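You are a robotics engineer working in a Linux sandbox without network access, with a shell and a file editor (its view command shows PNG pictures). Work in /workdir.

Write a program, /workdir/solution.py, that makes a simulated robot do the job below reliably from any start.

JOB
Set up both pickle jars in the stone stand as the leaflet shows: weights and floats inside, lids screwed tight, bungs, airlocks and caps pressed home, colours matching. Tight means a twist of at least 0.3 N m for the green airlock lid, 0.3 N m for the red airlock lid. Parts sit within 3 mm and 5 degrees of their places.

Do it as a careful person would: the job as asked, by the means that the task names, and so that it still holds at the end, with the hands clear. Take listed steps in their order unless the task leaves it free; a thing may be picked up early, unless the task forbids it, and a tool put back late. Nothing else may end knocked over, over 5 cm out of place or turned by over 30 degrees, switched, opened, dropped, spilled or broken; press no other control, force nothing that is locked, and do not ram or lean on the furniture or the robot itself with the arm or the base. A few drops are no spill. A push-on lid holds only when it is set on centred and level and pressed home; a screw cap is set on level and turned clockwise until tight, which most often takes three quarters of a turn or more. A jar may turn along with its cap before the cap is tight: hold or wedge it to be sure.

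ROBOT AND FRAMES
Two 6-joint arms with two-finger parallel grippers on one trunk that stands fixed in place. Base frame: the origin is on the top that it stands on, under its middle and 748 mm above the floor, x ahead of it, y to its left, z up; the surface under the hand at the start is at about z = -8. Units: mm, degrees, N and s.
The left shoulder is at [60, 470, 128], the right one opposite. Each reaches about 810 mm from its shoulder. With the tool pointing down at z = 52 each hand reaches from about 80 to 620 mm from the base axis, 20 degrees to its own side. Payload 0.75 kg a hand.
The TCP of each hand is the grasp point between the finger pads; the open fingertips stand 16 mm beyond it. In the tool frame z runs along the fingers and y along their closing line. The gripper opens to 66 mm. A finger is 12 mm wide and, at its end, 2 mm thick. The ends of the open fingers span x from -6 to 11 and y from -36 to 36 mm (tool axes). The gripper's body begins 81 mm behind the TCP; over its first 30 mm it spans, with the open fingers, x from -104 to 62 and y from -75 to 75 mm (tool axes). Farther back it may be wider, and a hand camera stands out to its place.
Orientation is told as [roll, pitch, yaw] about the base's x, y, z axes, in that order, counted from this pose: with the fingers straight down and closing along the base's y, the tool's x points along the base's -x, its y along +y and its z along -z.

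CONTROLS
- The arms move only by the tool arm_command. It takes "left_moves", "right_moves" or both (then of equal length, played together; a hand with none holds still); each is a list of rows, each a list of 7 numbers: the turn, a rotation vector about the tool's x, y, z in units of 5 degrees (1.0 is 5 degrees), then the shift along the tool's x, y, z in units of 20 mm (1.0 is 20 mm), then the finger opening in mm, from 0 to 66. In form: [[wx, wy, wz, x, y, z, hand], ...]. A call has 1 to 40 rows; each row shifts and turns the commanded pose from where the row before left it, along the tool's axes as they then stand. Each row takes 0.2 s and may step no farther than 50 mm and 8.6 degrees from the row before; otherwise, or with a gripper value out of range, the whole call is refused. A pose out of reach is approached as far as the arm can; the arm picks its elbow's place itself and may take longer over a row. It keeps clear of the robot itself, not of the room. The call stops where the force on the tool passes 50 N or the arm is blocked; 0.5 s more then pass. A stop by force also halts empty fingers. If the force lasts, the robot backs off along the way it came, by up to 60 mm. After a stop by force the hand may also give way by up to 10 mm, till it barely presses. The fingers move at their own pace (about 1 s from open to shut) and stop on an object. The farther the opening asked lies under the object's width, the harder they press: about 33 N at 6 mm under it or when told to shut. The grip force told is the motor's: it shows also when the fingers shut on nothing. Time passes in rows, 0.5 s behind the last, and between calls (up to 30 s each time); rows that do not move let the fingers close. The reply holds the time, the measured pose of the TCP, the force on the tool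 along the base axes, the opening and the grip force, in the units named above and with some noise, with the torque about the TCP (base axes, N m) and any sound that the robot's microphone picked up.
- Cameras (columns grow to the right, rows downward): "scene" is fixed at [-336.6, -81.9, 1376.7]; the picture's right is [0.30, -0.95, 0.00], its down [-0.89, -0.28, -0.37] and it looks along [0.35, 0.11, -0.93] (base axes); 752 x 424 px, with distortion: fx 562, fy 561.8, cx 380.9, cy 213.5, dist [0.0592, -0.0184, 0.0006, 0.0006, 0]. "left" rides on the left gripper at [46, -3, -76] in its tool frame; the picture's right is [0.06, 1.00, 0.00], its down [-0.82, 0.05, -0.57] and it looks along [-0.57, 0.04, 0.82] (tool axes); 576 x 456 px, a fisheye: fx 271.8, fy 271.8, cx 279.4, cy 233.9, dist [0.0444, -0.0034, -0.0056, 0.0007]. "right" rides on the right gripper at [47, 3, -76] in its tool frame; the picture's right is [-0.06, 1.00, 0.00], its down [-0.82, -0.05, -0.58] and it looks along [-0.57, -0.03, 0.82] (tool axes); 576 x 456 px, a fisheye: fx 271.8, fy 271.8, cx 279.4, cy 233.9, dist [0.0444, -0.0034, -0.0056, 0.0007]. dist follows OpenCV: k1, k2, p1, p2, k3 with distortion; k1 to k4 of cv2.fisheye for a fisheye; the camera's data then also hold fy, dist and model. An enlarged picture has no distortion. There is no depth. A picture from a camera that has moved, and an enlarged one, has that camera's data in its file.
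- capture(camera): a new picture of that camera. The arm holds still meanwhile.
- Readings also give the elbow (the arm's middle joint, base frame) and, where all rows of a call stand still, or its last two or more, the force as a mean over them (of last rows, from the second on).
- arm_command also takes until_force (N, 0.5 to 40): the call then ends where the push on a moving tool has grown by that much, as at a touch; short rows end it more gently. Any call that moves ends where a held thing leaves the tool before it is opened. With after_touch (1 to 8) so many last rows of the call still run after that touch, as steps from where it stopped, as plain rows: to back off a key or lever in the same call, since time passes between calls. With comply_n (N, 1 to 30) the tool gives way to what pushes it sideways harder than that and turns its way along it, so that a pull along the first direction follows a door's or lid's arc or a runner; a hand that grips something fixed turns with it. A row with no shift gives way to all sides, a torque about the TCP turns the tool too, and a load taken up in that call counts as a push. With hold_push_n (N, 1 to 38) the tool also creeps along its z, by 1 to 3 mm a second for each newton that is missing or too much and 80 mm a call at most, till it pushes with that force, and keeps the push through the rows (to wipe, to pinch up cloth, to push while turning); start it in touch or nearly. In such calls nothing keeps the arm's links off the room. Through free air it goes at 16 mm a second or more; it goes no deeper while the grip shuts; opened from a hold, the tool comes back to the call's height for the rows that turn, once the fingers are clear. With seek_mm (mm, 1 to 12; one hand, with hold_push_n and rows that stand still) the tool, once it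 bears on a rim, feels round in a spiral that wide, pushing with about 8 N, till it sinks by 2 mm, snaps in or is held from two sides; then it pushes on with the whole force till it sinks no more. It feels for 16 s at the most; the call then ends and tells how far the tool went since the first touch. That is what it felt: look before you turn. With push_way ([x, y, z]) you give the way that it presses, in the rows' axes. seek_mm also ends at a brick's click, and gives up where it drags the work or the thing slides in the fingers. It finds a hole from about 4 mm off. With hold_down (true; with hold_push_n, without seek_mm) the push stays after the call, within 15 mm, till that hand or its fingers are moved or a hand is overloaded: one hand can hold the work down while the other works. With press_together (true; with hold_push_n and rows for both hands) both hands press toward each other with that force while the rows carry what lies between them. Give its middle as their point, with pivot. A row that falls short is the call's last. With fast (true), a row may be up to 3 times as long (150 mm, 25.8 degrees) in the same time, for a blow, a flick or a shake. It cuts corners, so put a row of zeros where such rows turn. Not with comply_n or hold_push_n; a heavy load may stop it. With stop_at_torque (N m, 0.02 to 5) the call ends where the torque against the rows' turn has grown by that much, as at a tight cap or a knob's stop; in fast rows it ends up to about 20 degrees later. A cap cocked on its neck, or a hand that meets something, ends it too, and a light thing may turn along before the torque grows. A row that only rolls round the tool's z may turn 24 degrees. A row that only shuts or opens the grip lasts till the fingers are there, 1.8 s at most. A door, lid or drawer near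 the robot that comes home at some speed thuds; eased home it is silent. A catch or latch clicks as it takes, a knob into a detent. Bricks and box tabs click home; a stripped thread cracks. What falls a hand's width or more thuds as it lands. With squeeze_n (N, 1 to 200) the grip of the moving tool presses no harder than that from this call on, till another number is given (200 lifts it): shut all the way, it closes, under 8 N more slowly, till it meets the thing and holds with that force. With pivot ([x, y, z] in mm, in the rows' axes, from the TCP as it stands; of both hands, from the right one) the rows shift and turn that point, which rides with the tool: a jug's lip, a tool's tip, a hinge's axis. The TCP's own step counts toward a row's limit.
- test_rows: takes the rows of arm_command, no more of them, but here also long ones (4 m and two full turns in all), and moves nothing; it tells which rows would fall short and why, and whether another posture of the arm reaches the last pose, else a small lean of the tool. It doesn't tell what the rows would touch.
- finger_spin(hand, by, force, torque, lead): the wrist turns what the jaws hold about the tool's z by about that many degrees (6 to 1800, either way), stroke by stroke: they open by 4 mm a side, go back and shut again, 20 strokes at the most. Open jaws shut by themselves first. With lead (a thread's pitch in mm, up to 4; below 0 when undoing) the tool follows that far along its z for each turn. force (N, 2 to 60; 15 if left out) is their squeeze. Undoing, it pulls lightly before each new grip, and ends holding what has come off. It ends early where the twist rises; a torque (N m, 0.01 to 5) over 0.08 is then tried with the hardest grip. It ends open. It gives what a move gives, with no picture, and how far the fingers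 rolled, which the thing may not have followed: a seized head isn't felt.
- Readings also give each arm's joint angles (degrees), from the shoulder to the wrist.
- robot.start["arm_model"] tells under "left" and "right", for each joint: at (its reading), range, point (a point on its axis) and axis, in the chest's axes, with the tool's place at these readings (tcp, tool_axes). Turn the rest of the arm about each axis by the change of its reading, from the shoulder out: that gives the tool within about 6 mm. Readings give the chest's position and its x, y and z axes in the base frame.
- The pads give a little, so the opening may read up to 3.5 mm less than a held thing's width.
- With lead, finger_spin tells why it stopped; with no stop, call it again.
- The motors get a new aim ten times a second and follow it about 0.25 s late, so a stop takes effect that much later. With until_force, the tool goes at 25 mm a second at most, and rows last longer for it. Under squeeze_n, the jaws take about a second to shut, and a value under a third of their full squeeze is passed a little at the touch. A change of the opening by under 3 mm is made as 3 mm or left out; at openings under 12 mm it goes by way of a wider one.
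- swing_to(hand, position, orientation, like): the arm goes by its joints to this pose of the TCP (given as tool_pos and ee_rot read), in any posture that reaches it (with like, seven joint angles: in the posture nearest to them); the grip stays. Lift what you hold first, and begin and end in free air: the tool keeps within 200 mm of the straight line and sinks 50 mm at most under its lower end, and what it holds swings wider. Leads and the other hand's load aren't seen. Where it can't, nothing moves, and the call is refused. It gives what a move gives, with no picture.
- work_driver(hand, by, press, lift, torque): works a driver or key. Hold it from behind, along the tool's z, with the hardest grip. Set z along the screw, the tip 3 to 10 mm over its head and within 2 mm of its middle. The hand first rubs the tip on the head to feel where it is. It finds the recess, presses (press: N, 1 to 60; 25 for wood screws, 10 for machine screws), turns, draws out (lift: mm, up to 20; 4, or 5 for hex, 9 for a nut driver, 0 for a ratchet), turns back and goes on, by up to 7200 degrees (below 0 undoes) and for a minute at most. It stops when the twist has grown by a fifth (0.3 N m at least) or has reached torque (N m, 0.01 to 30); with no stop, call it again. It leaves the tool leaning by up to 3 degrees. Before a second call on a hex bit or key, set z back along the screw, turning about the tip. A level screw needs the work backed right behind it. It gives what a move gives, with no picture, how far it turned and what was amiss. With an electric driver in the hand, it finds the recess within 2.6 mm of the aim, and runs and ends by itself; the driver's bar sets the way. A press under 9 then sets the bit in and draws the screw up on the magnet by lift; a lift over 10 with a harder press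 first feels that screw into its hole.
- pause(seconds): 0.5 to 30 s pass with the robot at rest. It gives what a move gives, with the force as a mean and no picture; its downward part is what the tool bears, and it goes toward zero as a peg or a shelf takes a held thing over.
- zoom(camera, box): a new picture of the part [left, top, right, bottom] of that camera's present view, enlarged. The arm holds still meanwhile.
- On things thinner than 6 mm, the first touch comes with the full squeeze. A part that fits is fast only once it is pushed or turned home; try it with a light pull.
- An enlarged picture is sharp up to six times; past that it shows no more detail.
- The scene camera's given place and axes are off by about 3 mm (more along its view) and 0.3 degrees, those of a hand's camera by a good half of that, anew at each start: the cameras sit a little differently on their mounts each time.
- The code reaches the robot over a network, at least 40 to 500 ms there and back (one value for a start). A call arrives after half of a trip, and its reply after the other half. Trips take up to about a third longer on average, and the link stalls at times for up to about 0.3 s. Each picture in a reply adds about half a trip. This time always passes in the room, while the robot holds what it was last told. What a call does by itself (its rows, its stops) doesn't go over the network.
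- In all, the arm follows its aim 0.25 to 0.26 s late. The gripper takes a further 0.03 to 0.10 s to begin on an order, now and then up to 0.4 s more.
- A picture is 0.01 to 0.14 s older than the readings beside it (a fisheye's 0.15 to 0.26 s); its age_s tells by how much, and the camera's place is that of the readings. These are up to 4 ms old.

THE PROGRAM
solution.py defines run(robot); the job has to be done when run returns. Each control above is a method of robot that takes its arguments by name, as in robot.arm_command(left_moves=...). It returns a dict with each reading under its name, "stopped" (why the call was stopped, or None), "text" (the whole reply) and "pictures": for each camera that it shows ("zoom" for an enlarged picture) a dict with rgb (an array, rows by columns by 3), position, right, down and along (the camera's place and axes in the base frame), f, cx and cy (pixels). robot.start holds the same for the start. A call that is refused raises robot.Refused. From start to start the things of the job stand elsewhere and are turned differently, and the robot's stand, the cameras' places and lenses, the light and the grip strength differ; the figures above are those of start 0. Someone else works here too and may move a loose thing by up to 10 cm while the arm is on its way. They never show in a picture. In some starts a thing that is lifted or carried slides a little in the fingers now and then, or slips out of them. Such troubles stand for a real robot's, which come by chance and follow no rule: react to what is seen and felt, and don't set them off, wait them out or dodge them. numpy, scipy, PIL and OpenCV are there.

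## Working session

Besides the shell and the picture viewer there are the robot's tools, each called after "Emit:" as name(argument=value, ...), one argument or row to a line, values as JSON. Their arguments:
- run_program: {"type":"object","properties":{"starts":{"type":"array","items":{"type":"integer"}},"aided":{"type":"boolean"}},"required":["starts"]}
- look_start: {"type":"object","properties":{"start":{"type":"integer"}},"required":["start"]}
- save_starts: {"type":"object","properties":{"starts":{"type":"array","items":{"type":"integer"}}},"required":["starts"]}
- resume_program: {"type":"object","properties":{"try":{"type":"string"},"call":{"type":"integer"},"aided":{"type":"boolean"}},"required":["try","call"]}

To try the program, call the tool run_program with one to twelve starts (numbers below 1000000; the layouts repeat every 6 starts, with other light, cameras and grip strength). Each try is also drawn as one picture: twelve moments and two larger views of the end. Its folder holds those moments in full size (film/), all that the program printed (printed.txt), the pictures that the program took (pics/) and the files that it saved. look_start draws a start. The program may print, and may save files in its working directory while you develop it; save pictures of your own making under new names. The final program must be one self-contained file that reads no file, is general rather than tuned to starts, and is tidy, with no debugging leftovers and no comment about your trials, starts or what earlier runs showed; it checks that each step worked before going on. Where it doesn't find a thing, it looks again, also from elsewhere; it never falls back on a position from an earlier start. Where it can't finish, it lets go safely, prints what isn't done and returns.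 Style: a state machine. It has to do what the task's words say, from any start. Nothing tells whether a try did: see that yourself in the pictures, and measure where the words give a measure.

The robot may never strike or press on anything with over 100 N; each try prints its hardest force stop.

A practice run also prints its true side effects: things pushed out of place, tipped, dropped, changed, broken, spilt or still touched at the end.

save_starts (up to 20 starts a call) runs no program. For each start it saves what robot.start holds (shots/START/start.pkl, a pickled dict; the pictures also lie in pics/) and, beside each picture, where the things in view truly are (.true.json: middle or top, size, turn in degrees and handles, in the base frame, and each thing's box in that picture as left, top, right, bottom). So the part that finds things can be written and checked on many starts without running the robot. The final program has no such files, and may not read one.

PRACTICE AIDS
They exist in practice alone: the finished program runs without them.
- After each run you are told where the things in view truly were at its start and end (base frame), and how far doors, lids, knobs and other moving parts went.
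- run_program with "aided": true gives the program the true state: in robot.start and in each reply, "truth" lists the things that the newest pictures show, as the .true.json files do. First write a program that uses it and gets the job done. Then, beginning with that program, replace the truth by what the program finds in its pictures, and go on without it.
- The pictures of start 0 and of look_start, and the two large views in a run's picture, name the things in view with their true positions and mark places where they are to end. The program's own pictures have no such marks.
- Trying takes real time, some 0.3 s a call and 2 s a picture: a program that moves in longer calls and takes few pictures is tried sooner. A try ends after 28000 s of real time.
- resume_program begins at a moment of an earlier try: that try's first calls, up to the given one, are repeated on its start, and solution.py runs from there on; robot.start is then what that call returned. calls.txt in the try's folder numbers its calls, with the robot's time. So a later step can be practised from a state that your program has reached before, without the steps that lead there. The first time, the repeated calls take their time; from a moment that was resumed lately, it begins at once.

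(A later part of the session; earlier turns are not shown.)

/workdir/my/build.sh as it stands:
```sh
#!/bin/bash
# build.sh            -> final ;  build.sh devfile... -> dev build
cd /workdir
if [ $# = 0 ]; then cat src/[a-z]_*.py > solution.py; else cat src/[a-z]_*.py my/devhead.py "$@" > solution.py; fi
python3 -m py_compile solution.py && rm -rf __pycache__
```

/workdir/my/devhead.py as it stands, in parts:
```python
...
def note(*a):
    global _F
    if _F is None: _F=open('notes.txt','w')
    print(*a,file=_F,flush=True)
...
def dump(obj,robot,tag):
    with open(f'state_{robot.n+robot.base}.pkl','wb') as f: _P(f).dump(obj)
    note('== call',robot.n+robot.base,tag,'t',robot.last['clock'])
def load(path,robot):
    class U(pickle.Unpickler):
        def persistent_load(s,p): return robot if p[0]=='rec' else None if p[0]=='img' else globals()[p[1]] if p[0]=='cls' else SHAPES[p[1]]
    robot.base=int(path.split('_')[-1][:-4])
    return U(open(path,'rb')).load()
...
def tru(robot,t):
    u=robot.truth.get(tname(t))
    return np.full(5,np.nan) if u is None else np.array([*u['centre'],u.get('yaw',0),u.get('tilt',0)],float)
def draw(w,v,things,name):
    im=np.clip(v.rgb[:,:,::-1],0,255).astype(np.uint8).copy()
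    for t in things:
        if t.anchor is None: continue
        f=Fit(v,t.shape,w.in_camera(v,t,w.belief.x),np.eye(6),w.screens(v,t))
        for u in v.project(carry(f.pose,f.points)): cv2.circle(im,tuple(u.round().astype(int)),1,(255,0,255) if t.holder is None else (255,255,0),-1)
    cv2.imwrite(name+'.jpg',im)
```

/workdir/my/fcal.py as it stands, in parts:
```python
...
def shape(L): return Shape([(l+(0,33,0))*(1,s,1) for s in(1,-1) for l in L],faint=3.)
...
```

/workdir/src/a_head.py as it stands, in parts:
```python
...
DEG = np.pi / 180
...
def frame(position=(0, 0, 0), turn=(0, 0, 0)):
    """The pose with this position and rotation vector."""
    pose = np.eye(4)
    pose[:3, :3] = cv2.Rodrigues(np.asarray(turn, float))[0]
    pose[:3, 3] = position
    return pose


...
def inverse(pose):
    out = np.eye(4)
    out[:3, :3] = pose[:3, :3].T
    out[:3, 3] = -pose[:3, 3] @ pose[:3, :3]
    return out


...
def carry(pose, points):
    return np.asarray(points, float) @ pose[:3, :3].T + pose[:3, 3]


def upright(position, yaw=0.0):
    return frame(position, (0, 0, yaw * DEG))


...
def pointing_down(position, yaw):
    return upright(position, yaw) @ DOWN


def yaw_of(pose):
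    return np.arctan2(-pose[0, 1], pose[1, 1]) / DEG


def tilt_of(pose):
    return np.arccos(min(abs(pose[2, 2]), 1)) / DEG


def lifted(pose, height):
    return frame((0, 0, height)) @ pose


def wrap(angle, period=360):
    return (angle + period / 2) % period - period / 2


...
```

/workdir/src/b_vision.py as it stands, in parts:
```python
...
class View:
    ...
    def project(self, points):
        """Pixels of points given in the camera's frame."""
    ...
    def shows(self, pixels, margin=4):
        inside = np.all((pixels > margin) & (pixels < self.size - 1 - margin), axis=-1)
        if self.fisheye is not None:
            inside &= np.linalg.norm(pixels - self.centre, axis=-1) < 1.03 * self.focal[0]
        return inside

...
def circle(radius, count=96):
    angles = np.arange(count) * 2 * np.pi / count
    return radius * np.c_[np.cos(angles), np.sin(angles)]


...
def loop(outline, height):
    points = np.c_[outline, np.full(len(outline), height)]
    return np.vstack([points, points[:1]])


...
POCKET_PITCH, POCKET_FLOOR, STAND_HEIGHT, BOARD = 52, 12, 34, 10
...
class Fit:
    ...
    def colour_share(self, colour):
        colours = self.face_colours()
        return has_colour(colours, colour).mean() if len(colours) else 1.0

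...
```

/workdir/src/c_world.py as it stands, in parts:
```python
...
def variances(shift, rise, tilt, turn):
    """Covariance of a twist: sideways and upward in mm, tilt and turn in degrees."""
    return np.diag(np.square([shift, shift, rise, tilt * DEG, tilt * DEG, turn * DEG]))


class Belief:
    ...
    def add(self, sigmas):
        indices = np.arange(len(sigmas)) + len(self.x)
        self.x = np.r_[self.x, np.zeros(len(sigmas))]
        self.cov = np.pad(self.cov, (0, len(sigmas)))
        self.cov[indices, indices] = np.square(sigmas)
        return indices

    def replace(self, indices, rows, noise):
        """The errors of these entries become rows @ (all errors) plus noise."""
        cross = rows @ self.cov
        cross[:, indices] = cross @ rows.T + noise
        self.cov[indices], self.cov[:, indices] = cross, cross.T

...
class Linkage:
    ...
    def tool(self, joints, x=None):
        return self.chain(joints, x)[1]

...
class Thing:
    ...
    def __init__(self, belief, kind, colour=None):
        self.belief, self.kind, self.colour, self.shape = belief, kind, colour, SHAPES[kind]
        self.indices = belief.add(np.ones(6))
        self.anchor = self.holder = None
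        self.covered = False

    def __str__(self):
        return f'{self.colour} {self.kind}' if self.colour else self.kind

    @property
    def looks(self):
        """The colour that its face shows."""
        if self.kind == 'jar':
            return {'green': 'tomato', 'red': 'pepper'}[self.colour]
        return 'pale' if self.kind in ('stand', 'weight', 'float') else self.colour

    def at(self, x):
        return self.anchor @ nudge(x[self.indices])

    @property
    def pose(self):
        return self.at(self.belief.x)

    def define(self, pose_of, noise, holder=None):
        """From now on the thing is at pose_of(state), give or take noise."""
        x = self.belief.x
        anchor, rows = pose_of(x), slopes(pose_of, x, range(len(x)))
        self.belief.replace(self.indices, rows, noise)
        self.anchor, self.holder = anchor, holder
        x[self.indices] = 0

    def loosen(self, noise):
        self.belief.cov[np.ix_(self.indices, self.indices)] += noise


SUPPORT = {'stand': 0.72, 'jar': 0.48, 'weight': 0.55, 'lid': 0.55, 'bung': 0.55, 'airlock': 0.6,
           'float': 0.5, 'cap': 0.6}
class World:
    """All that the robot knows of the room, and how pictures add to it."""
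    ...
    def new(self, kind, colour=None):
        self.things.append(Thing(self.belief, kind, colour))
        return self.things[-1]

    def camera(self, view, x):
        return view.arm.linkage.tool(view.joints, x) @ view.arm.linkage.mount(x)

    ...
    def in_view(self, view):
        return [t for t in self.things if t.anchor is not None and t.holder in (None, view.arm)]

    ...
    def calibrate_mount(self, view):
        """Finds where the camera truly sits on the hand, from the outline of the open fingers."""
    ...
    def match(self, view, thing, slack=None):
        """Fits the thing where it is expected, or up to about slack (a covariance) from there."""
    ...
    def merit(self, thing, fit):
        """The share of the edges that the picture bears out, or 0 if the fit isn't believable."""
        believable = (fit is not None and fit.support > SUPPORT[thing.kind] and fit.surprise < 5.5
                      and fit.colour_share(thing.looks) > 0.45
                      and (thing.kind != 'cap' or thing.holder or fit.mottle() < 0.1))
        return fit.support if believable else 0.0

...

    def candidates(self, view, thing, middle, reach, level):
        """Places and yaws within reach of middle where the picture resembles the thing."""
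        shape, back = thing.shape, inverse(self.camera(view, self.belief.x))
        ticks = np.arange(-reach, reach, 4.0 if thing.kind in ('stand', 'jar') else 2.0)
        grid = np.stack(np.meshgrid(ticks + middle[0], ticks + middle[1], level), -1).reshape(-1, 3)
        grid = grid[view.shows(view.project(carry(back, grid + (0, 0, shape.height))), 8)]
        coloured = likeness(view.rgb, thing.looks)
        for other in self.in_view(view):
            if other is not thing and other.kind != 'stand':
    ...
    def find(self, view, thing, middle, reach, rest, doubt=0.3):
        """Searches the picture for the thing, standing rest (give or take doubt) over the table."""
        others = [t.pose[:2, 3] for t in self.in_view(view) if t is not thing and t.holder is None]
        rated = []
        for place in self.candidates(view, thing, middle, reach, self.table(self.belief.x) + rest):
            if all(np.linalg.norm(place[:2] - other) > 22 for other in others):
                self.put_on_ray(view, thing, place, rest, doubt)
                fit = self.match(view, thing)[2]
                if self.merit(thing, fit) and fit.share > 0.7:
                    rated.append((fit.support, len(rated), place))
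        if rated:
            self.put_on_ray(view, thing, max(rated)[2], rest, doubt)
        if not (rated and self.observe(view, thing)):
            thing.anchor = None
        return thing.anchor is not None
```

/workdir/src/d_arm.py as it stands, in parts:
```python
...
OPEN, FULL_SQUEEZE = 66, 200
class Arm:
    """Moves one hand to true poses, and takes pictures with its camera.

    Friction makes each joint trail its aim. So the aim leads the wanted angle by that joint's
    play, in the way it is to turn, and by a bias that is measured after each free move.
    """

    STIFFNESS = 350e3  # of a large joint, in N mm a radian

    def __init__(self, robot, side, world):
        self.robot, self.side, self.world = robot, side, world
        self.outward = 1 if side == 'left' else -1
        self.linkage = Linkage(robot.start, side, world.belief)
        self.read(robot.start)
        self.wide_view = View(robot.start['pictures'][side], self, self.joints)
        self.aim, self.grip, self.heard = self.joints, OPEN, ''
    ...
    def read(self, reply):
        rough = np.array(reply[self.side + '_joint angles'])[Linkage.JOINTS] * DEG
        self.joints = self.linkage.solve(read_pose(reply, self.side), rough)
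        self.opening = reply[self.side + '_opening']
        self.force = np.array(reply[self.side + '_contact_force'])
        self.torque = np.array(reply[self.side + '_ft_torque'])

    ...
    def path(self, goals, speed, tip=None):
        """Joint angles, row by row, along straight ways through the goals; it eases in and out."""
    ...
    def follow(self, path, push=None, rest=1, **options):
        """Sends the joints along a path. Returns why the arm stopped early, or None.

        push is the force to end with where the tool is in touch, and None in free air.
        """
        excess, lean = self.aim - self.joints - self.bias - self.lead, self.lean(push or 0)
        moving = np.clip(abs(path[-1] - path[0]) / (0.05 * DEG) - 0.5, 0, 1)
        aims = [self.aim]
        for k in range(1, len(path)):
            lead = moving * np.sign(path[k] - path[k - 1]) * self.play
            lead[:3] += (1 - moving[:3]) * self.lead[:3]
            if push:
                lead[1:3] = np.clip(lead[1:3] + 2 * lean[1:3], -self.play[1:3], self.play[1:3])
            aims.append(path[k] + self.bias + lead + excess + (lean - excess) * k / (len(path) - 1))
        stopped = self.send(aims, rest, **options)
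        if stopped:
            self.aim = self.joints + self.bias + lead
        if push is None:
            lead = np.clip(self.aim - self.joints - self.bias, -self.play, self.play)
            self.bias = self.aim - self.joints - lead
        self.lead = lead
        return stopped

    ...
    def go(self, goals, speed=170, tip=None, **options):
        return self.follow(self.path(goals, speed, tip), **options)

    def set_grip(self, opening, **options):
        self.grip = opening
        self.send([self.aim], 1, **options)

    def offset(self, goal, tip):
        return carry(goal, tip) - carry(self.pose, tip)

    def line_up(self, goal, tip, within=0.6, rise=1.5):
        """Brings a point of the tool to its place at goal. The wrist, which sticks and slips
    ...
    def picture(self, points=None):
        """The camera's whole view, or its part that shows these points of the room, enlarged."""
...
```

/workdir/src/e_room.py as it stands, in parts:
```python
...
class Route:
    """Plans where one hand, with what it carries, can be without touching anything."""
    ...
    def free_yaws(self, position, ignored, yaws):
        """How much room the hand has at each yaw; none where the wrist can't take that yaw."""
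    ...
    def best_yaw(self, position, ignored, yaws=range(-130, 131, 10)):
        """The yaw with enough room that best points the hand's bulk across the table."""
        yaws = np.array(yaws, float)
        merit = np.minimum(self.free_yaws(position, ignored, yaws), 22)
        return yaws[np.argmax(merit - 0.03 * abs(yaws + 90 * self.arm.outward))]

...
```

```bash
cd /workdir && python3 - <<'E'
s=open('src/c_world.py').read()
s=s.replace("if self.merit(thing, fit) and fit.share > 0.7:","if fit is not None and self.merit(thing, fit) * fit.share > SUPPORT[thing.kind]:")
s=s.replace("        self.covered = False\n","")
s=s.replace('''    def define(self, pose_of''','''    @property
    def place(self):
        """The pose in the room, held or not."""
        return self.holder.pose @ self.pose if self.holder else self.pose

    def corners(self, margin):
        size = self.shape.radius + margin
        return carry(self.place, np.vstack([loop(circle(size, 8), z) for z in (0, self.shape.height)]))

    def define(self, pose_of''')
s=s.replace('''    def candidates(''','''    def landmarks(self, view):
        """The things that stand wholly in the picture."""
        back = inverse(self.camera(view, self.belief.x))
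        return [thing for thing in self.in_view(view) if thing.holder is None
                and view.shows(view.project(carry(back, thing.corners(0)))).mean() > 0.6]

    def candidates(''')
open('src/c_world.py','w').write(s)
s=open('src/d_arm.py').read()
s=s.replace("abs(path[-1] - path[0]) / (0.05 * DEG) - 0.5","abs(path[-1] - path[0]) / self.LEAST_TURN - 0.5")
s=s.replace("    STIFFNESS =","    LEAST_TURN = np.array([0.05, 0.05, 0.05, 0.2, 0.2, 0.2]) * DEG\n    STIFFNESS =")
open('src/d_arm.py','w').write(s)
E
cat > src/f_job.py <<'E'
# ---------------------------------------------------------------------------- the job

# rest: the foot's height over the board as laid out; hold: the TCP's height over the foot;
# width and squeeze: of the grip; onto: what the part sits on; mouth and seat: the foot's height
# over that one's foot where it enters and when it is home; short: how far above home it comes
# to lie, or is let go, before it is screwed or pressed or drops.
Handling = collections.namedtuple('Handling', 'rest hold width squeeze onto mouth seat short')
STEPS = {
    'jar': Handling(0, 92, 58, FULL_SQUEEZE, 'stand', STAND_HEIGHT, POCKET_FLOOR, 0),
    'weight': Handling(0, 30, 13, 25, 'jar', 132, 104, 0),
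    'lid': Handling(0, 19.5, 58, FULL_SQUEEZE, 'jar', 132, 119, 6),
    'bung': Handling(1.3, 26.5, 25, 7, 'lid', 22, 15, 1.2),
    'airlock': Handling(2, 66, 33, 20, 'bung', 19, 1.6, 1.2),
    'float': Handling(0, 41.5, 22, 12, 'airlock', 73, 33, 17),
    'cap': Handling(0, 18.5, 39, 20, 'airlock', 73, 64.3, 1.2),
}
# Push fits: the opening of the fingertips that press on the part, and the height they press at.
TAMPING = {'bung': (16, 19), 'airlock': (0, 64), 'cap': (16, 12)}
# Places of the left hand from where it looks for things; the right hand's are mirrored.
LOOKOUTS = [(130, 245, 275), (30, 200, 250), (215, 165, 275), (170, 50, 260), (250, 280, 250),
            (50, 290, 220), (130, 150, 250), (150, 260, 190), (250, 90, 270)]
AXIS_X = 2  # where a part's axis lies between the pads
THREAD_PITCH, TIGHT, HARDEST_PUSH, TRIES = 4, 0.48, 40, 6


class Setback(Exception):
    """A step did not work out."""


class Kit:
    """One jar with its parts, and the arm that sets it up."""

    def __init__(self, arm, stand):
        self.arm, self.route, self.stand = arm, Route(arm), stand
        self.parts = {kind: arm.world.new(kind) for kind in STEPS}
        self.done = []

    def base_of(self, part):
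        return self.parts.get(STEPS[part.kind].onto, self.stand)

    def socket(self, part, x):
        """The foot of what the part sits on, on the part's axis."""
        pose = self.base_of(part).at(x)
        side = np.sign(pose[1, 0]) * self.arm.outward * (part.kind == 'jar')
        return pose @ frame((side * POCKET_PITCH, 0, 0))

    def travel(self, goal):
        if self.route.travel(goal):
            raise Setback('the hand was stopped on its way')

    def go_over(self, x, y, z):
        self.travel(pointing_down((x, y, z), -90 * self.arm.outward))

    def park(self):
        self.go_over(170, 330 * self.arm.outward, max(self.arm.pose[2, 3], 200))


class Job:
    """The state machine: each state does one step and returns the state that comes next."""

    def __init__(self, robot):
        self.robot, self.world = robot, World()
        self.stand = self.world.new('stand')
        self.kits = [Kit(Arm(robot, side, self.world), self.stand) for side in ('left', 'right')]
        self.plan = [(kit, kind) for kind in STEPS for kit in self.kits]
        self.kit = self.arm = self.part = self.how = None
        self.source = None  # the hand's pose where it took the part
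        self.spin = 0.0  # the part's yaw on its base
        self.setbacks = 0

    def run(self):
        state = self.survey
        while state is not None:
            state = self.advance(state)

    def advance(self, state):
        try:
            return state()
        except (Setback, self.robot.Refused) as trouble:
            print(f'{self.part or "survey"}: {trouble}')
            self.setbacks += 1
            if self.setbacks > TRIES + 1 or self.part is None:
                return self.report
            return self.recover if self.setbacks < TRIES else self.give_up

    # ------------------------------------------------------------------------ looking

    def look(self, *things, points=None):
        """Takes a close picture of these things. Returns for each whether it is there."""
        if points is None:
            points = np.vstack([thing.corners(10) for thing in things])
        view = self.arm.picture(None if self.part.holder and self.part.kind == 'jar' else points)
        seen = [self.world.observe(view, thing, variances(4, 4, 5, 5) if thing.holder
                                   else variances(4, 3, 1.5, 4)) for thing in things]
        for other in self.world.landmarks(view):
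            if other not in things:
                self.world.observe(view, other)
        return seen

    def look_round(self, kit, lookouts, wanted, doubt=0.3):
        """Goes from lookout to lookout until each wanted thing has been seen from two of them."""
        sure = set()
        for x, y, z in lookouts:
            kit.go_over(x, y, z)
            view = kit.arm.picture(np.array(list(itertools.product((x - 140, x + 140),
                                                                   (y - 140, y + 140), (0, 60)))))
            for thing in self.world.landmarks(view):
                slack = variances(3, 1, 2 * (thing.kind == 'airlock'), 6) if thing in wanted else None
                seen = self.world.observe(view, thing, slack)
                if seen:
                    sure.add(thing)
                elif seen is False and thing in wanted and thing not in sure:
                    thing.anchor = None
            for thing in wanted:
                if thing.anchor is None:
                    self.find(kit, view, thing, (x, y), doubt)
            if sure.issuperset(wanted):
                return

    def find(self, kit, view, thing, middle, doubt):
        """Searches one picture. The first coloured part that is found tells the kit's colour."""
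        if thing is self.stand:
            self.world.find(view, thing, middle, 200, 0)
            return
        for colour in [thing.colour] if thing.colour else ['green', 'red'] * (thing.kind == 'lid'):
            for part in kit.parts.values():
                part.colour = colour
            if self.world.find(view, thing, middle, 200, BOARD + STEPS[thing.kind].rest, doubt):
                kit.colour = colour
                return
        for part in kit.parts.values():
            part.colour = getattr(kit, 'colour', None)

    # ------------------------------------------------------------------------ the part at hand

    def socket(self):
        return self.kit.socket(self.part, self.world.belief.x)

    def fitting(self, height, turn=0.0):
        """The hand's pose that holds the part on its axis, with its foot at this height."""
        return self.socket() @ upright((0, 0, height), self.spin + turn) @ inverse(self.part.pose)

    def gripping(self, yaw):
        return pointing_down(carry(self.part.pose, (0, 0, self.how.hold)), yaw) @ frame((-AXIS_X, 0, 0))

    def in_socket(self):
        return inverse(self.socket()) @ self.part.place

    def height(self):
        return self.in_socket()[2, 3]

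    def overlap(self):
        """How far the fingertips reach down past the part's top."""
        return self.part.shape.height - self.how.hold + 16

    def yaws_for(self, thing):
        """The hand's possible yaws: a jar has to be taken and set down square."""
        if self.part.kind == 'jar':
            return wrap(yaw_of(thing.pose), 90) + np.array([-90, 0, 90])
        return np.arange(-130, 131, 10)

    def holds(self):
        give = 12 if self.part.kind == 'bung' else 4.5
        return self.arm.grip == 0 and -give < self.arm.opening - self.how.width < 3

    def check_hold(self):
        if not self.holds():
            raise Setback('it is not between the fingers')

    def rise(self, height):
        self.arm.go(lifted(self.arm.pose, height), 70)

    def take_hold(self):
        """Shuts the fingers on the part, which from then on is known in the tool's frame."""
        arm, part = self.arm, self.part
        arm.set_grip(0, squeeze_n=self.how.squeeze)
        self.check_hold()

        def in_hand(x):
            pose = inverse(arm.linkage.tool(arm.joints, x)) @ part.at(x)
            pose[1, 3] -= carry(pose, (0, 0, self.how.hold - 8))[1]
            return pose

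        part.define(in_hand, variances(0.7, 0.7, 1, 1.5), arm)

    def let_go(self, fall=0.0):
        arm, part = self.arm, self.part
        part.define(lambda x: lifted(arm.linkage.tool(arm.joints, x) @ part.at(x), -fall),
                    variances(1.2, 1.5, 0.7, 2))
        arm.set_grip(min(OPEN, self.how.width + (8 if part.kind == 'weight' else 12)))

    def push_until_snap(self, pose_at, height, lowest):
        """Pushes harder and harder, until the part is heard to snap home or something slides."""
        for push in range(10, HARDEST_PUSH + 15, 5):
            if 'snap' in self.arm.heard or self.arm.force[2] > HARDEST_PUSH or height() < lowest:
                break
            if self.arm.go(pose_at(height()), 25, push=push, rest=2):
                break
        hardest = self.arm.force[2]
        self.arm.go(pose_at(height()), 25, push=3)
        return hardest

    # ------------------------------------------------------------------------ states

    def survey(self):
        for kit in self.kits:
            self.world.calibrate_mount(kit.arm.wide_view)
        for kit in sorted(self.kits, key=lambda kit: -abs(kit.arm.pose[1, 3])):
            kit.arm.go(pointing_down((250, 400 * kit.arm.outward, 280), 0))
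        for kit in self.kits:
            wanted = [kit.parts[kind] for kind in ('lid', 'cap', 'bung', 'weight', 'float', 'airlock', 'jar')]
            self.look_round(kit, np.array(LOOKOUTS) * (1, kit.arm.outward, 1), wanted + [self.stand])
            kit.park()
        return self.next_part if self.stand.anchor is not None else self.report

    def next_part(self):
        if self.kit is not None:
            self.kit.park()
        if not self.plan:
            return self.report
        self.kit, kind = self.plan.pop(0)
        self.arm, self.part, self.how = self.kit.arm, self.kit.parts[kind], STEPS[kind]
        self.setbacks = 0
        for thing in self.world.things:
            thing.loosen(variances(0.5, 0, 0, 0.3))
        return self.approach if self.part.anchor is not None else self.search

    def search(self):
        """Looks for the part: first over where it was last, then from all the lookouts."""
        lookouts = list(np.array(LOOKOUTS) * (1, self.arm.outward, 1))
        if self.part.anchor is not None:
            x, y = self.part.place[:2, 3]
            lookouts.sort(key=lambda lookout: np.hypot(lookout[0] - x, lookout[1] - y))
        self.part.anchor = self.part.holder = None
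        self.arm.grip = OPEN
        self.look_round(self.kit, lookouts, [self.part], doubt=6)
        if self.part.anchor is None:
            raise Setback('it is not to be seen standing upright')
        return self.approach

    def approach(self):
        """Brings the open fingers over the part, and makes sure twice that it is still there."""
        arm, part = self.arm, self.part
        arm.grip = min(OPEN, self.how.width + (12 if part.kind == 'weight' else 20))
        part.loosen(variances(1, 0.3, 1 * (part.kind == 'airlock'), 3))
        yaw = self.kit.route.best_yaw(self.gripping(0)[:3, 3], [part, *self.kit.done[:0]], self.yaws_for(part))
        self.spin = yaw - yaw_of(part.pose)
        self.kit.travel(lifted(self.gripping(yaw), self.overlap() + 50))
        for gap in (10, None):
            if not self.look(part)[0]:
                raise Setback('it is not where it was')
            if gap:
                arm.go(lifted(self.gripping(yaw_of(part.pose) + self.spin), self.overlap() + gap), 100)
        return self.pick

    def pick(self):
        arm, tip = self.arm, (AXIS_X, 0, 12)
        self.source = self.gripping(yaw_of(self.part.pose) + self.spin)
        arm.line_up(lifted(self.source, self.overlap() + 8), tip, 1.3, 5)
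        if arm.go(lifted(self.source, 3), 50) or arm.offset(self.source, tip)[2] < -9:
            raise Setback('the fingers met something')
        arm.line_up(self.source, tip, 1, 1.3)
        self.take_hold()
        self.rise(35)
        self.check_hold()
        return self.bring

    def bring(self):
        """Carries the part over its place, and looks at both from aside and from right above."""
        kit, part, how = self.kit, self.part, self.how
        base, spot = kit.base_of(part), carry(self.socket(), (0, 0, how.seat + how.hold))
        if part.kind == 'lid':
            yaw = self.stroke()[0]
        else:
            yaw = kit.route.best_yaw(spot, [self.stand, *kit.done], self.yaws_for(base))
        self.spin = wrap(yaw - yaw_of(base.pose @ inverse(part.pose)))
        if part.kind == 'jar':
            self.spin -= wrap(self.spin, 90)
        kit.travel(self.fitting(how.mouth + 30) @ frame((-25, 0, 0)))
        self.check_hold()
        seen = self.look_at_mouth()[0]
        self.arm.go(self.fitting(how.mouth + 13), 70)
        if not (self.look_at_mouth()[0] or seen):
            return self.find_stand
        return self.insert

    def look_at_mouth(self):
        base = self.kit.base_of(self.part)
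        mouth = carry(self.socket(), loop(circle(min(base.shape.radius, 36) + 6, 8), self.how.mouth))
        return self.look(base, self.part, points=np.vstack([mouth, self.part.corners(4)]))

    def find_stand(self):
        """The free hand looks for the stand anew; what is set up in it has gone along with it."""
        self.kit.park()
        helper, = (kit for kit in self.kits if kit is not self.kit)
        self.stand.anchor = None
        lookouts = sorted(np.array(LOOKOUTS) * (1, helper.arm.outward, 1), key=lambda at: abs(at[1]))
        self.look_round(helper, lookouts, [self.stand])
        helper.park()
        raise Setback('its place was not where it had been')

    def insert(self):
        """Lowers the part in small steps, and pushes a little where it stops too early."""
        arm, how = self.arm, self.how
        goal, push = how.seat + how.short, 0
        self.check_hold()
        arm.line_up(self.fitting(how.mouth + 3.5), self.part.pose[:3, 3])
        arm.heard = ''
        while self.height() > goal + 0.7 and push <= 6:
            before = self.height()
            step = 5 if before > how.mouth - 4 else 11
            arm.go(self.fitting(max(before - step, goal - 1)), 25, push=push)
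            push += 3 * (before - self.height() < 1)
        self.check_hold()
        self.look_at_mouth()
        if self.height() > goal + 2.5:
            raise Setback('it did not go in')
        if self.part.kind == 'lid':
            return self.screw
        return self.press if self.part.kind in TAMPING else self.release

    def stroke(self):
        """The hand's yaws between which it can turn the lid clockwise."""
        yaws = np.arange(-130, 131, 5)
        spot = carry(self.socket(), (0, 0, self.how.seat + self.how.hold))
        tight = yaws[self.kit.route.free_yaws(spot, [self.stand, self.part, *self.kit.done], yaws) < 8]
        return min([*tight[tight > 30], 135]) - 5, max([*tight[tight < -30], -135]) + 5

    def screw(self):
        """Turns the lid stroke by stroke: quickly while it runs free, then in small steps."""
        arm, (first, last), turned, strained = self.arm, self.stroke(), 0.0, 0.0
        while arm.torque[2] < TIGHT:
            if turned > 900 or strained > 90:
                raise Setback('it does not get tight')
            if yaw_of(arm.pose) < last + 6:
                self.regrip(first)
            before = yaw_of(arm.pose)
            free = arm.torque[2] < 0.17
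            angle = before - last if free else 6 if arm.torque[2] < 0.3 else 3
            self.spin = yaw_of(self.in_socket())
            arm.go([self.fitting(self.height() - THREAD_PITCH * a / 360, -a)
                    for a in np.linspace(0, angle, int(angle / 15) + 2)[1:]], 200, push=3, rest=2,
                   **({'stop_at_torque': 0.14} if free else {}))
            turned += before - yaw_of(arm.pose)
            strained += 2 if free else angle
            self.check_hold()
        arm.go(arm.pose, push=0)
        return self.release

    def regrip(self, yaw):
        self.spin = yaw_of(self.in_socket())
        poses = [self.fitting(self.height(), a) for a in np.linspace(0, yaw - yaw_of(self.arm.pose), 12)]
        self.arm.set_grip(OPEN)
        self.arm.go(poses, 210)
        self.arm.line_up(poses[-1], self.part.pose[:3, 3], 1.2, 1.5)
        self.arm.set_grip(0)
        self.check_hold()

    def press(self):
        self.arm.set_grip(0, squeeze_n=FULL_SQUEEZE)
        self.push_until_snap(self.fitting, self.height, self.how.seat - 3)
        return self.release

    def release(self):
        if self.part.kind in ('weight', 'float'):
            self.arm.line_up(self.fitting(self.height()), self.part.pose[:3, 3], 1, 3)
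        self.let_go(self.height() - self.how.seat)
        self.rise(self.overlap() + 25)
        return self.check

    def check(self):
        seen = self.look(self.part)[0]
        if not seen:
            self.arm.go(lifted(self.arm.pose, 15) @ frame((-25, 0, 0)), 70)
            seen = self.look(self.part)[0]
        off = self.in_socket()[:3, 3] - (0, 0, self.how.seat)
        if not seen or np.linalg.norm(off[:2]) > 3 or abs(off[2]) > 3 or tilt_of(self.in_socket()) > 5:
            raise Setback('it does not sit in its place')
        if self.part.kind in TAMPING and 'snap' not in self.arm.heard:
            return self.tamp
        self.kit.done.append(self.part)
        return self.next_part

    def tamp(self):
        """Presses the part home from above with the fingertips."""
        arm, tip = self.arm, np.array([3.5, 0, 16])
        opening, top = TAMPING[self.part.kind]
        touch = pointing_down(carry(self.part.pose, (0, 0, top)), yaw_of(arm.pose)) @ frame(-tip)
        arm.set_grip(opening, squeeze_n=FULL_SQUEEZE)
        arm.go(lifted(touch, self.part.shape.height - top + 6), 50)
        arm.line_up(lifted(touch, 4), tip)
        arm.go(lifted(touch, -1), 25, push=0)
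        self.push_until_snap(functools.partial(lifted, touch), lambda: -arm.offset(touch, tip)[2], -6)
        self.rise(40)
        arm.set_grip(min(OPEN, self.how.width + 12))
        if 'snap' not in arm.heard:
            raise Setback('it did not snap home')
        return self.check

    def recover(self):
        if self.holds():
            self.rise(max(self.how.mouth + 15 - self.height(), 5) if self.part.holder else 0)
            return self.bring
        self.arm.grip = min(OPEN, self.how.width + 12)
        self.rise(40)
        return self.search

    def give_up(self):
        self.plan = [(kit, kind) for kit, kind in self.plan if kit is not self.kit]
        if self.holds():
            self.kit.travel(lifted(self.source, 30))
            self.arm.go(self.source, 40)
            self.let_go()
        self.rise(self.overlap() + 25)
        return self.next_part

    def report(self):
        left = [str(part) for kit in self.kits for part in kit.parts.values() if part not in kit.done]
        print('Not done: ' + ', '.join(left) if left else 'Both jars are set up.')


def run(robot):
    Job(robot).run()
E
cat > my/full.py <<'E'
RESUME=None; STOP=None
import os
if os.path.exists('/workdir/my/resume.txt'): exec(open('/workdir/my/resume.txt').read())
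def main(robot):
    N=lambda:robot.n+robot.base
    obs=World.observe; log=[]
    def observe(w,v,t,slack=None):
        f=w.match(v,t)[2] if slack is not None else None; r=obs(w,v,t,slack)
        if slack is not None: log.append(f'{t.kind}:{str(r)[0]}'+(f' {f.support:.2f}/{f.share:.2f} s{f.surprise:.1f}'+(f' c{f.colour_share(t.looks):.1f}' if not r else '') if f else ''))
        w.lastview=v; return r
    World.observe=observe
    lk=Job.look
    def look(j,*a,**k):
        log.clear(); r=lk(j,*a,**k); note('  look',N(),*log); v=j.world.__dict__.pop('lastview'); draw(j.world,v,j.world.in_view(v),f'v{N():03d}_{j.part.kind}'); return r
    Job.look=look
    snd=Arm.send
    def send(a,aims,rest,**o):
        r=snd(a,aims,rest,**o); j=J[0]; s=''
        if j.part is not None and j.part.anchor is not None and j.stand.anchor is not None and a is j.arm:
            P=j.in_socket()
            if np.linalg.norm(P[:2,3])<12 and j.part.holder: s=f'sock {(j.socket()[:3,:3]@P[:3,3]).round(1)} tilt {tilt_of(P):.1f}'
        note('    mv',N(),a.side[0],len(aims)-1,s or a.pose[:3,3].round(1),f'yaw {yaw_of(a.pose):.0f} F',a.force.round(),f'T {a.torque[2]:.2f} op {a.opening}',tru(robot,j.part) if j.part is not None and j.part.colour and robot.truth else '',robot.last.get('heard') or '',(r or '')[:70]); return r
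    Arm.send=send
    if RESUME: job,name=load(RESUME,robot); state=getattr(job,name)
    else: job=Job(robot); state=job.survey
    J=[job]
    while state is not None:
        job.world.__dict__.pop('lastview',None)
        dump((job,state.__name__),robot,f'{state.__name__} {job.part}')
        if STOP and STOP(job,state.__name__): break
        if state.__name__=='next_part' and job.part in (job.kit.done if job.kit else []): note('## placed',job.part,job.in_socket()[:3,3].round(1),f'tilt {tilt_of(job.in_socket()):.1f} setbacks {job.setbacks}')
        n=job.setbacks; state=job.advance(state)
        if job.setbacks>n: note('## SETBACK',N())
E
my/build.sh my/full.py
```

```text
(no output)
```

Emit:
run_program(
  starts=[0,5],
  aided=true,
)

```text
start 0: the program ran to its end; ended at 736 s after 406 calls; force stops 1, the hardest at 61 N; side effects: none; picture: runs/016_start0/film.png
truly, at the start (base frame, mm): jar stand middle [149.0, 8.0, 9.0], turned -71.0 degrees; green tomato jar middle [254.0, 225.0, 68.0], turned -84.0 degrees; pickle weight middle [248.0, 335.0, 15.0], turned -84.0 degrees; airlock float middle [59.0, 264.0, 19.0], turned -84.0 degrees; red pepper jar middle [267.0, -188.0, 68.0], turned -94.0 degrees; pickle weight middle [264.0, -298.0, 15.0], turned -94.0 degrees; airlock float middle [74.0, -232.0, 19.0], turned -94.0 degrees; green airlock lid middle [159.0, 216.0, 13.0], turned -84.0 degrees; green bung middle [80.0, 203.0, 13.0], turned -84.0 degrees; green airlock middle [158.0, 331.0, 41.0], turned -84.0 degrees; green airlock cap middle [68.0, 329.0, 8.0], turned -84.0 degrees; red airlock lid middle [173.0, -181.0, 13.0], turned -94.0 degrees; red bung middle [93.0, -170.0, 13.0], turned -94.0 degrees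; red airlock middle [174.0, -296.0, 41.0], turned -94.0 degrees; red airlock cap middle [84.0, -296.0, 8.0], turned -94.0 degrees; pickling leaflet middle [452.0, 32.0, 125.0], turned -86.0 degrees
truly, at the end (base frame, mm): jar stand middle [116.0, 9.0, 9.0], turned -123.0 degrees; green tomato jar middle [211.0, 285.0, 68.0], turned -171.0 degrees; pickle weight middle [213.0, 285.0, 117.0], turned 173.0 degrees; airlock float middle [59.0, 266.0, 19.0], turned -84.0 degrees; red pepper jar middle [87.0, -35.0, 70.0], turned -123.0 degrees; pickle weight middle [89.0, -36.0, 119.0], turned -107.0 degrees; airlock float middle [74.0, -232.0, 19.0], turned -94.0 degrees; green airlock lid middle [211.0, 285.0, 132.0], turned 107.0 degrees; green bung middle [80.0, 205.0, 13.0], turned -84.0 degrees; green airlock middle [157.0, 334.0, 41.0], turned -77.0 degrees; green airlock cap middle [67.0, 330.0, 8.0], turned -84.0 degrees; red airlock lid middle [259.0, -113.0, 3.0], turned 130.0 degrees; red bung middle [93.0, -170.0, 13.0], turned -94.0 degrees; red airlock middle [174.0, -296.0, 41.0], turned -94.0 degrees; red airlock cap middle [84.0, -296.0, 8.0], turned -94.0 degrees; pepper board middle [174.0, -236.0, 7.0], turned -94.0 degrees
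green weight: it is not where it was
green lid: it does not get tight
green lid: it did not go in
green lid: it did not go in
green lid: it did not go in
green lid: it did not go in
green lid: it did not go in
green lid: the hand was stopped on its way
red lid: the hand was stopped on its way
red lid: its place was not where it had been
red lid: it is not between the fingers
red lid: it is not where it was
red lid: it is not where it was
red lid: it is not where it was
Not done: green lid, green bung, green airlock, green float, green cap, red lid, red bung, red airlock, red float, red cap

start 5: the program ran to its end; ended at 1041 s after 581 calls; force stops 0; side effects: none; picture: runs/016_start5/film.png
truly, at the start (base frame, mm): jar stand middle [130.0, -1.0, 11.0], turned -101.0 degrees; green tomato jar middle [227.0, 190.0, 70.0], turned -89.0 degrees; pickle weight middle [231.0, 300.0, 17.0], turned -89.0 degrees; airlock float middle [37.0, 245.0, 21.0], turned -89.0 degrees; red pepper jar middle [210.0, -191.0, 70.0], turned -100.0 degrees; pickle weight middle [197.0, -300.0, 17.0], turned -100.0 degrees; airlock float middle [13.0, -216.0, 21.0], turned -100.0 degrees; green airlock lid middle [133.0, 188.0, 15.0], turned -89.0 degrees; green bung middle [53.0, 182.0, 15.0], turned -89.0 degrees; green airlock middle [141.0, 304.0, 43.0], turned -89.0 degrees; green airlock cap middle [51.0, 308.0, 10.0], turned -89.0 degrees; red airlock lid middle [116.0, -175.0, 15.0], turned -100.0 degrees; red bung middle [38.0, -157.0, 15.0], turned -100.0 degrees; red airlock middle [107.0, -290.0, 43.0], turned -100.0 degrees; red airlock cap middle [17.0, -281.0, 10.0], turned -100.0 degrees; checked towel middle [271.0, -616.0, 16.0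], its own corners [[243.0, -606.0, -5.0], [369.0, -568.0, -5.0], [372.0, -659.0, -5.0], [120.0, -705.0, -5.0]], 23% lying open
truly, at the end (base frame, mm): jar stand middle [116.0, 1.0, 11.0], turned -127.0 degrees; green tomato jar middle [146.0, 43.0, 72.0], turned -127.0 degrees; pickle weight middle [146.0, 43.0, 121.0], turned -152.0 degrees; airlock float middle [37.0, 245.0, 21.0], turned -89.0 degrees; red pepper jar middle [84.0, -40.0, 72.0], turned -127.0 degrees; pickle weight middle [83.0, -40.0, 121.0], turned -101.0 degrees; airlock float middle [13.0, -216.0, 21.0], turned -100.0 degrees; green airlock lid middle [146.0, 43.0, 135.0], turned 146.0 degrees; green bung middle [53.0, 182.0, 15.0], turned -89.0 degrees; green airlock middle [141.0, 304.0, 43.0], turned -89.0 degrees; green airlock cap middle [51.0, 308.0, 10.0], turned -89.0 degrees; red airlock lid middle [120.0, -180.0, 15.0], turned -100.0 degrees; red bung middle [38.0, -157.0, 15.0], turned -100.0 degrees; red airlock middle [107.0, -290.0, 43.0], turned -100.0 degrees; red airlock cap middle [17.0, -281.0, 10.0], turned -100.0 degrees; pepper board middle [112.0, -230.0, 9.0], turned -100.0 degrees
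green jar: it did not go in
green jar: it did not go in
green jar: it did not go in
green jar: it did not go in
green jar: it did not go in
red weight: it is not where it was
green lid: it is not between the fingers
green lid: it is not to be seen standing upright
green lid: it is not to be seen standing upright
green lid: it is not to be seen standing upright
green lid: it is not to be seen standing upright
green lid: it is not to be seen standing upright
red lid: its place was not where it had been
red lid: it did not go in
red lid: its place was not where it had been
red lid: its place was not where it had been
red lid: its place was not where it had been
red lid: its place was not where it had been
Not done: green lid, green bung, green airlock, green float, green cap, red lid, red bung, red airlock, red float, red cap
```

```bash
cd /workdir; for r in runs/016*; do echo $r; cat $r/printed.txt; grep '##' $r/notes.txt; done
```

```text
runs/016_start0
green weight: it is not where it was
green lid: it does not get tight
green lid: it did not go in
green lid: it did not go in
green lid: it did not go in
green lid: it did not go in
green lid: it did not go in
green lid: the hand was stopped on its way
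red lid: the hand was stopped on its way
red lid: its place was not where it had been
red lid: it is not between the fingers
red lid: it is not where it was
red lid: it is not where it was
red lid: it is not where it was
Not done: green lid, green bung, green airlock, green float, green cap, red lid, red bung, red airlock, red float, red cap
## placed green jar [-0.1 -0.5 12.3] tilt 0.2 setbacks 0
## placed red jar [-0.4 -0.5 12.1] tilt 0.3 setbacks 0
## SETBACK 95
## placed green weight [  0.5   0.9 103.8] tilt 0.2 setbacks 1
## placed red weight [  0.6  -0.4 103.6] tilt 0.2 setbacks 0
## SETBACK 236
## SETBACK 251
## SETBACK 268
## SETBACK 285
## SETBACK 302
## SETBACK 318
## SETBACK 319
## SETBACK 336
## SETBACK 361
## SETBACK 381
## SETBACK 390
## SETBACK 397
## SETBACK 404
runs/016_start5
green jar: it did not go in
green jar: it did not go in
green jar: it did not go in
green jar: it did not go in
green jar: it did not go in
red weight: it is not where it was
green lid: it is not between the fingers
green lid: it is not to be seen standing upright
green lid: it is not to be seen standing upright
green lid: it is not to be seen standing upright
green lid: it is not to be seen standing upright
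green lid: it is not to be seen standing upright
red lid: its place was not where it had been
red lid: it did not go in
red lid: its place was not where it had been
red lid: its place was not where it had been
red lid: its place was not where it had been
red lid: its place was not where it had been
Not done: green lid, green bung, green airlock, green float, green cap, red lid, red bung, red airlock, red float, red cap
## SETBACK 47
## SETBACK 69
## SETBACK 92
## SETBACK 111
## SETBACK 133
## placed green jar [ 1.   0.1 13. ] tilt 0.4 setbacks 5
## placed red jar [-0.7 -0.5 12.5] tilt 0.2 setbacks 0
## placed green weight [ -0.3   0.1 103.8] tilt 0.2 setbacks 0
## SETBACK 220
## placed red weight [ -0.6  -0.1 103.3] tilt 0.0 setbacks 1
## SETBACK 329
## SETBACK 348
## SETBACK 367
## SETBACK 386
## SETBACK 405
## SETBACK 424
## SETBACK 460
## SETBACK 474
## SETBACK 499
## SETBACK 524
## SETBACK 549
## SETBACK 574
```

```bash
cd /workdir; cat > my/n.sh <<'E'
#!/bin/bash
# n.sh run from to
awk -v a=$2 -v b=$3 '{n=($1=="==")?$3:$2; if ($1=="##") n=p; p=n; if (n+0>=a && n+0<=b) print}' /workdir/runs/$1/notes.txt | sed 's/  */ /g; s/\[ /[/g; s/ \]/]/g; s/\. / /g; s/\.\]/]/g; s/^ mv //' | cut -c1-${4:-170}
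E
chmod +x my/n.sh; grep -n "== .* screw" runs/016*/notes.txt; my/n.sh 016_start0 186 212; echo; my/n.sh 016_start5 30 47; my/n.sh 016_start5 312 330
```

```text
runs/016_start0/notes.txt:205:== call 174 screw green lid t 304.2
runs/016_start0/notes.txt:437:== call 377 screw red lid t 665.9
runs/016_start5/notes.txt:325:== call 274 screw green lid t 436.5
186 l 0 sock [-0.5 -0.3 120.3] tilt 0.2 yaw -100 F [2 -5 0] T 0.02 op 66.0 [132 57 134 -143 0] 
187 l 32 sock [-1.9 1.5 121.7] tilt 0.1 yaw 80 F [1 -10 2] T -0.03 op 66.0 [132 57 134 -143 0] 
188 l 2 sock [-0.4 -0.4 124.8] tilt 0.3 yaw 80 F [-1 8 -2] T -0.02 op 66.0 [132 57 134 -143 0] 
189 l 2 sock [0.2 -0.2 122.4] tilt 0.2 yaw 80 F [1 -1 2] T -0.01 op 66.0 [132 57 134 -143 0] 
190 l 2 sock [0.2 0 118.7] tilt 0.7 yaw 80 F [-1 6 -0] T -0.03 op 66.0 [132 57 134 -143 0] 
191 l 2 sock [-0.6 0.8 119.2] tilt 1.1 yaw 80 F [0 -3 -3] T -0.01 op 66.0 [132 57 134 -143 0] 
192 l 2 sock [-0.1 -1.3 121.5] tilt 0.1 yaw 80 F [2 -8 0] T 0.01 op 66.0 [132 57 134 -143 0] 
193 l 0 sock [-0 -1.4 121.5] tilt 0.3 yaw 80 F [0 -10 2] T 0.01 op 56.3 [132 57 134 -143 0] 
194 l 33 sock [0 -1 121.5] tilt 0.3 yaw 76 F [0 0 -0] T -0.01 op 56.3 [132 57 134 -147 0] stopped in row 3 (left hand): the torque grew by the amount asked; the
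195 l 33 sock [-0.2 -1.3 121.4] tilt 0.3 yaw 69 F [-0 -1 5] T -0.10 op 56.3 [132 57 134 -153 0] stopped in row 4 (left hand): the torque grew by the amount asked; the
196 l 32 sock [-0 -1 121] tilt 0.3 yaw 68 F [0 1 1] T -0.08 op 56.3 [133 57 134 -155 0] stopped in row 3 (left hand): the torque grew by the amount asked; the
197 l 31 sock [0.8 -0.5 121] tilt 0.1 yaw 66 F [-0 1 0] T -0.05 op 56.3 [134 58 134 -157 0] stopped in row 3 (left hand): the torque grew by the amount asked; the
198 l 31 sock [1.2 -0.1 121] tilt 0.1 yaw 64 F [-0 2 0] T -0.04 op 56.3 [134 58 134 -158 0] stopped in row 3 (left hand): the torque grew by the amount asked; the
199 l 31 sock [1.9 -0 121] tilt 0.2 yaw 63 F [0 2 0] T -0.02 op 56.3 [135 58 134 -160 0] stopped in row 3 (left hand): the torque grew by the amount asked; the
200 l 30 sock [1.7 0.2 121] tilt 0.2 yaw 60 F [-0 2 -1] T -0.04 op 56.3 [135 58 134 -163 0] stopped in row 3 (left hand): the torque grew by the amount asked; the
201 l 30 sock [2 0.4 121.1] tilt 0.2 yaw 56 F [-0 1 -0] T -0.06 op 56.3 [135 58 134 -167 0] stopped in row 3 (left hand): the torque grew by the amount asked; the
202 l 29 sock [2 0.4 121.1] tilt 0.2 yaw 52 F [-0 1 0] T -0.06 op 56.3 [135 58 134 -171 0] stopped in row 4 (left hand): the torque grew by the amount asked; the
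203 l 28 sock [1.1 0.5 121.2] tilt 0.3 yaw 47 F [0 -1 1] T -0.15 op 56.3 [134 58 134 -176 0] stopped in row 3 (left hand): the torque grew by the amount asked; the
204 l 28 sock [1.1 0.5 121.3] tilt 0.2 yaw 43 F [-0 1 0] T -0.09 op 56.3 [134 58 134 -180 0] stopped in row 4 (left hand): the torque grew by the amount asked; the
205 l 27 sock [0.9 0.6 121.2] tilt 0.3 yaw 39 F [0 2 1] T -0.03 op 56.3 [134 58 134 176 0] stopped in row 4 (left hand): the torque grew by the amount asked; the
206 l 26 sock [0.6 -0.4 121.1] tilt 0.2 yaw 36 F [1 1 1] T -0.03 op 56.3 [134 57 134 173 0] stopped in row 3 (left hand): the torque grew by the amount asked; the
207 l 25 sock [0.5 -0.1 121.1] tilt 0.3 yaw 31 F [1 2 0] T -0.05 op 56.3 [134 58 134 168 0] stopped in row 3 (left hand): the torque grew by the amount asked; the
208 l 25 sock [0.5 0.1 121.1] tilt 0.2 yaw 30 F [-0 2 0] T 0.00 op 56.3 [134 58 134 167 0] stopped in row 3 (left hand): the torque grew by the amount asked; the
209 l 24 sock [-0.3 0.3 120.9] tilt 0.4 yaw 26 F [0 2 -0] T 0.02 op 56.3 [133 58 134 163 0] stopped in row 3 (left hand): the torque grew by the amount asked; the
210 l 24 sock [-0.2 0.1 120.9] tilt 0.3 yaw 23 F [0 1 0] T 0.00 op 56.3 [133 58 134 160 0] stopped in row 3 (left hand): the torque grew by the amount asked; the
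211 l 23 sock [-0 -0.3 121.4] tilt 0.3 yaw 21 F [-0 0 0] T -0.04 op 56.5 [133 57 134 159 0] stopped in row 3 (left hand): the torque grew by the amount asked; the
212 l 23 sock [-0.1 -0.5 121.3] tilt 0.3 yaw 20 F [-0 0 -1] T -0.01 op 56.5 [133 57 134 158 0] stopped in row 3 (left hand): the torque grew by the amount asked; the

30 l 2 [228.6 189.6 159.1] yaw -89 F [-4 6 -3] T 0.02 op 66.0 [227 190 70 -89 0] 
31 l 8 [231.8 190.6 98.4] yaw -88 F [1 -1 4] T -0.02 op 66.0 [227 190 70 -89 0] 
32 l 3 [228.9 191.3 94.5] yaw -89 F [1 -1 3] T -0.02 op 66.0 [227 190 70 -89 0] 
33 l 0 [228.6 191.2 94.2] yaw -89 F [1 1 4] T -0.03 op 57.6 [228 190 70 -89 0] 
34 l 4 [227.8 192.4 120.9] yaw -89 F [1 -0 -11] T 0.00 op 57.6 [227 192 97 -89 1] 
== call 34 bring green jar t 72.7
35 l 9 [135.3 26.3 150] yaw -101 F [-1 12 -8] T -0.01 op 57.6 [135 26 126 -101 0] 
 look 36 stand:T 0.97/0.31 s1.0 jar:T 0.55/1.00 s1.2
37 l 4 sock [-0.2 1.5 38.8] tilt 1.4 yaw -101 F [1 -12 -4] T 0.04 op 57.6 [140 50 97 -101 1] 
 look 38 stand:N jar:T 0.61/1.00 s0.8
== call 38 insert green jar t 78.3
39 l 2 sock [0.8 0.2 37.9] tilt 0.4 yaw -101 F [1 -14 -3] T 0.00 op 57.6 [141 51 96 -101 0] 
40 l 2 sock [-1.5 -1.4 37.6] tilt 0.6 yaw -101 F [3 -12 -4] T 0.00 op 57.6 [139 49 96 -102 1] 
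41 l 2 sock [-0.3 2.1 37.8] tilt 0.4 yaw -101 F [2 -13 -5] T -0.03 op 57.6 [140 52 96 -101 0] 
42 l 2 sock [0.9 0.4 37.8] tilt 0.7 yaw -101 F [0 -0 -6] T 0.02 op 57.6 [141 51 96 -101 1] 
43 l 2 sock [-0.5 0.1 37.7] tilt 0.7 yaw -101 F [-2 5 -7] T 0.02 op 57.6 [139 51 96 -102 1] 
44 l 2 sock [-0 -2.6 40.9] tilt 1.1 yaw -101 F [-1 10 -7] T -0.01 op 57.6 [140 49 99 -101 1] 
45 l 3 sock [0.8 -0.1 41] tilt 0.7 yaw -101 F [-1 10 -7] T 0.00 op 57.6 [141 51 99 -101 1] 
46 l 2 sock [0.4 -0.3 40.1] tilt 0.5 yaw -101 F [-0 3 -4] T -0.01 op 57.6 [141 51 98 -101 1] 
 look 47 stand:N jar:T 0.56/1.00 s0.3
## SETBACK 47
== call 47 recover green jar t 90.1
312 l 33 sock [5.3 -0.6 117.1] tilt 0.2 yaw 66 F [0 -3 -0] T -0.01 op 56.2 [145 46 135 146 0] stopped in row 3 (left hand): the torque grew by the amount asked; the
313 l 33 sock [6.1 -0.3 117.3] tilt 0.1 yaw 66 F [0 -0 1] T -0.02 op 56.2 [145 45 135 147 0] stopped in row 3 (left hand): the torque grew by the amount asked; the
314 l 33 sock [6.4 -0.1 117.3] tilt 0.2 yaw 64 F [-1 -0 0] T -0.09 op 56.2 [145 45 135 146 0] stopped in row 3 (left hand): the torque grew by the amount asked; the
315 l 32 sock [6.9 -0 117.2] tilt 0.2 yaw 63 F [0 -2 -0] T 0.02 op 56.4 [145 45 135 145 0] stopped in row 3 (left hand): the torque grew by the amount asked; the
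316 l 32 sock [7.2 0 117.2] tilt 0.2 yaw 62 F [-0 0 -0] T -0.05 op 56.4 [145 45 135 145 0] stopped in row 3 (left hand): the torque grew by the amount asked; the
317 l 32 sock [7.5 0 117.3] tilt 0.1 yaw 62 F [-1 -1 -0] T -0.06 op 56.4 [145 45 135 145 0] stopped in row 3 (left hand): the torque grew by the amount asked; the
318 l 32 sock [7.7 0.1 117.3] tilt 0.1 yaw 61 F [0 0 0] T -0.06 op 56.4 [145 45 136 145 0] stopped in row 3 (left hand): the torque grew by the amount asked; the
319 l 32 sock [8 0.3 117.3] tilt 0.1 yaw 60 F [0 1 0] T -0.03 op 56.4 [145 45 136 145 0] stopped in row 3 (left hand): the torque grew by the amount asked; the
320 l 32 sock [8.3 0.3 117.3] tilt 0.2 yaw 59 F [1 -0 0] T -0.04 op 56.4 [146 45 136 145 0] stopped in row 3 (left hand): the torque grew by the amount asked; the
321 l 31 sock [8.5 0.4 117.3] tilt 0.1 yaw 59 F [0 0 -0] T 0.03 op 56.2 [146 44 136 145 0] stopped in row 3 (left hand): the torque grew by the amount asked; the
322 l 31 sock [9 0.6 117.3] tilt 0.1 yaw 58 F [1 0 0] T -0.03 op 56.0 [145 44 136 146 0] stopped in row 3 (left hand): the torque grew by the amount asked; the
323 l 31 sock [10 1.3 117.1] tilt 0.4 yaw 56 F [-0 1 -0] T 0.00 op 55.6 [145 44 136 147 0] stopped in row 3 (left hand): the torque grew by the amount asked; the
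324 l 31 sock [11.1 1 116.9] tilt 0.5 yaw 53 F [-0 -3 -0] T -0.01 op 55.4 [146 43 136 145 0] stopped in row 3 (left hand): the torque grew by the amount asked; the
325 l 30 [155.5 56.6 141.1] yaw 52 F [-1 0 -0] T -0.02 op 55.4 [146 43 136 145 0] stopped in row 3 (left hand): the torque grew by the amount asked; the
326 l 30 [156 56.7 141.1] yaw 50 F [-0 1 -1] T -0.02 op 55.2 [146 43 136 145 0] stopped in row 3 (left hand): the torque grew by the amount asked; the
327 l 30 [156.4 56.7 141.2] yaw 49 F [-1 1 -1] T 0.00 op 54.6 [145 42 136 146 0] stopped in row 3 (left hand): the torque grew by the amount asked; the
328 l 30 [158.5 57.2 141.1] yaw 47 F [-0 2 0] T -0.07 op 53.6 [146 42 136 147 1] stopped in row 3 (left hand): the torque grew by the amount asked; the
329 l 29 [159.4 57.4 141.3] yaw 44 F [-0 2 0] T -0.02 op 53.2 [145 42 136 146 1] stopped in row 3 (left hand): the torque grew by the amount asked; the
## SETBACK 329
== call 329 recover green lid t 561.0
330 l 4 [159.5 54.8 175.8] yaw 45 F [0 -0 -5] T 0.01 op 66.0 [146 43 135 146 0] 
== call 330 search green lid t 562.8
```

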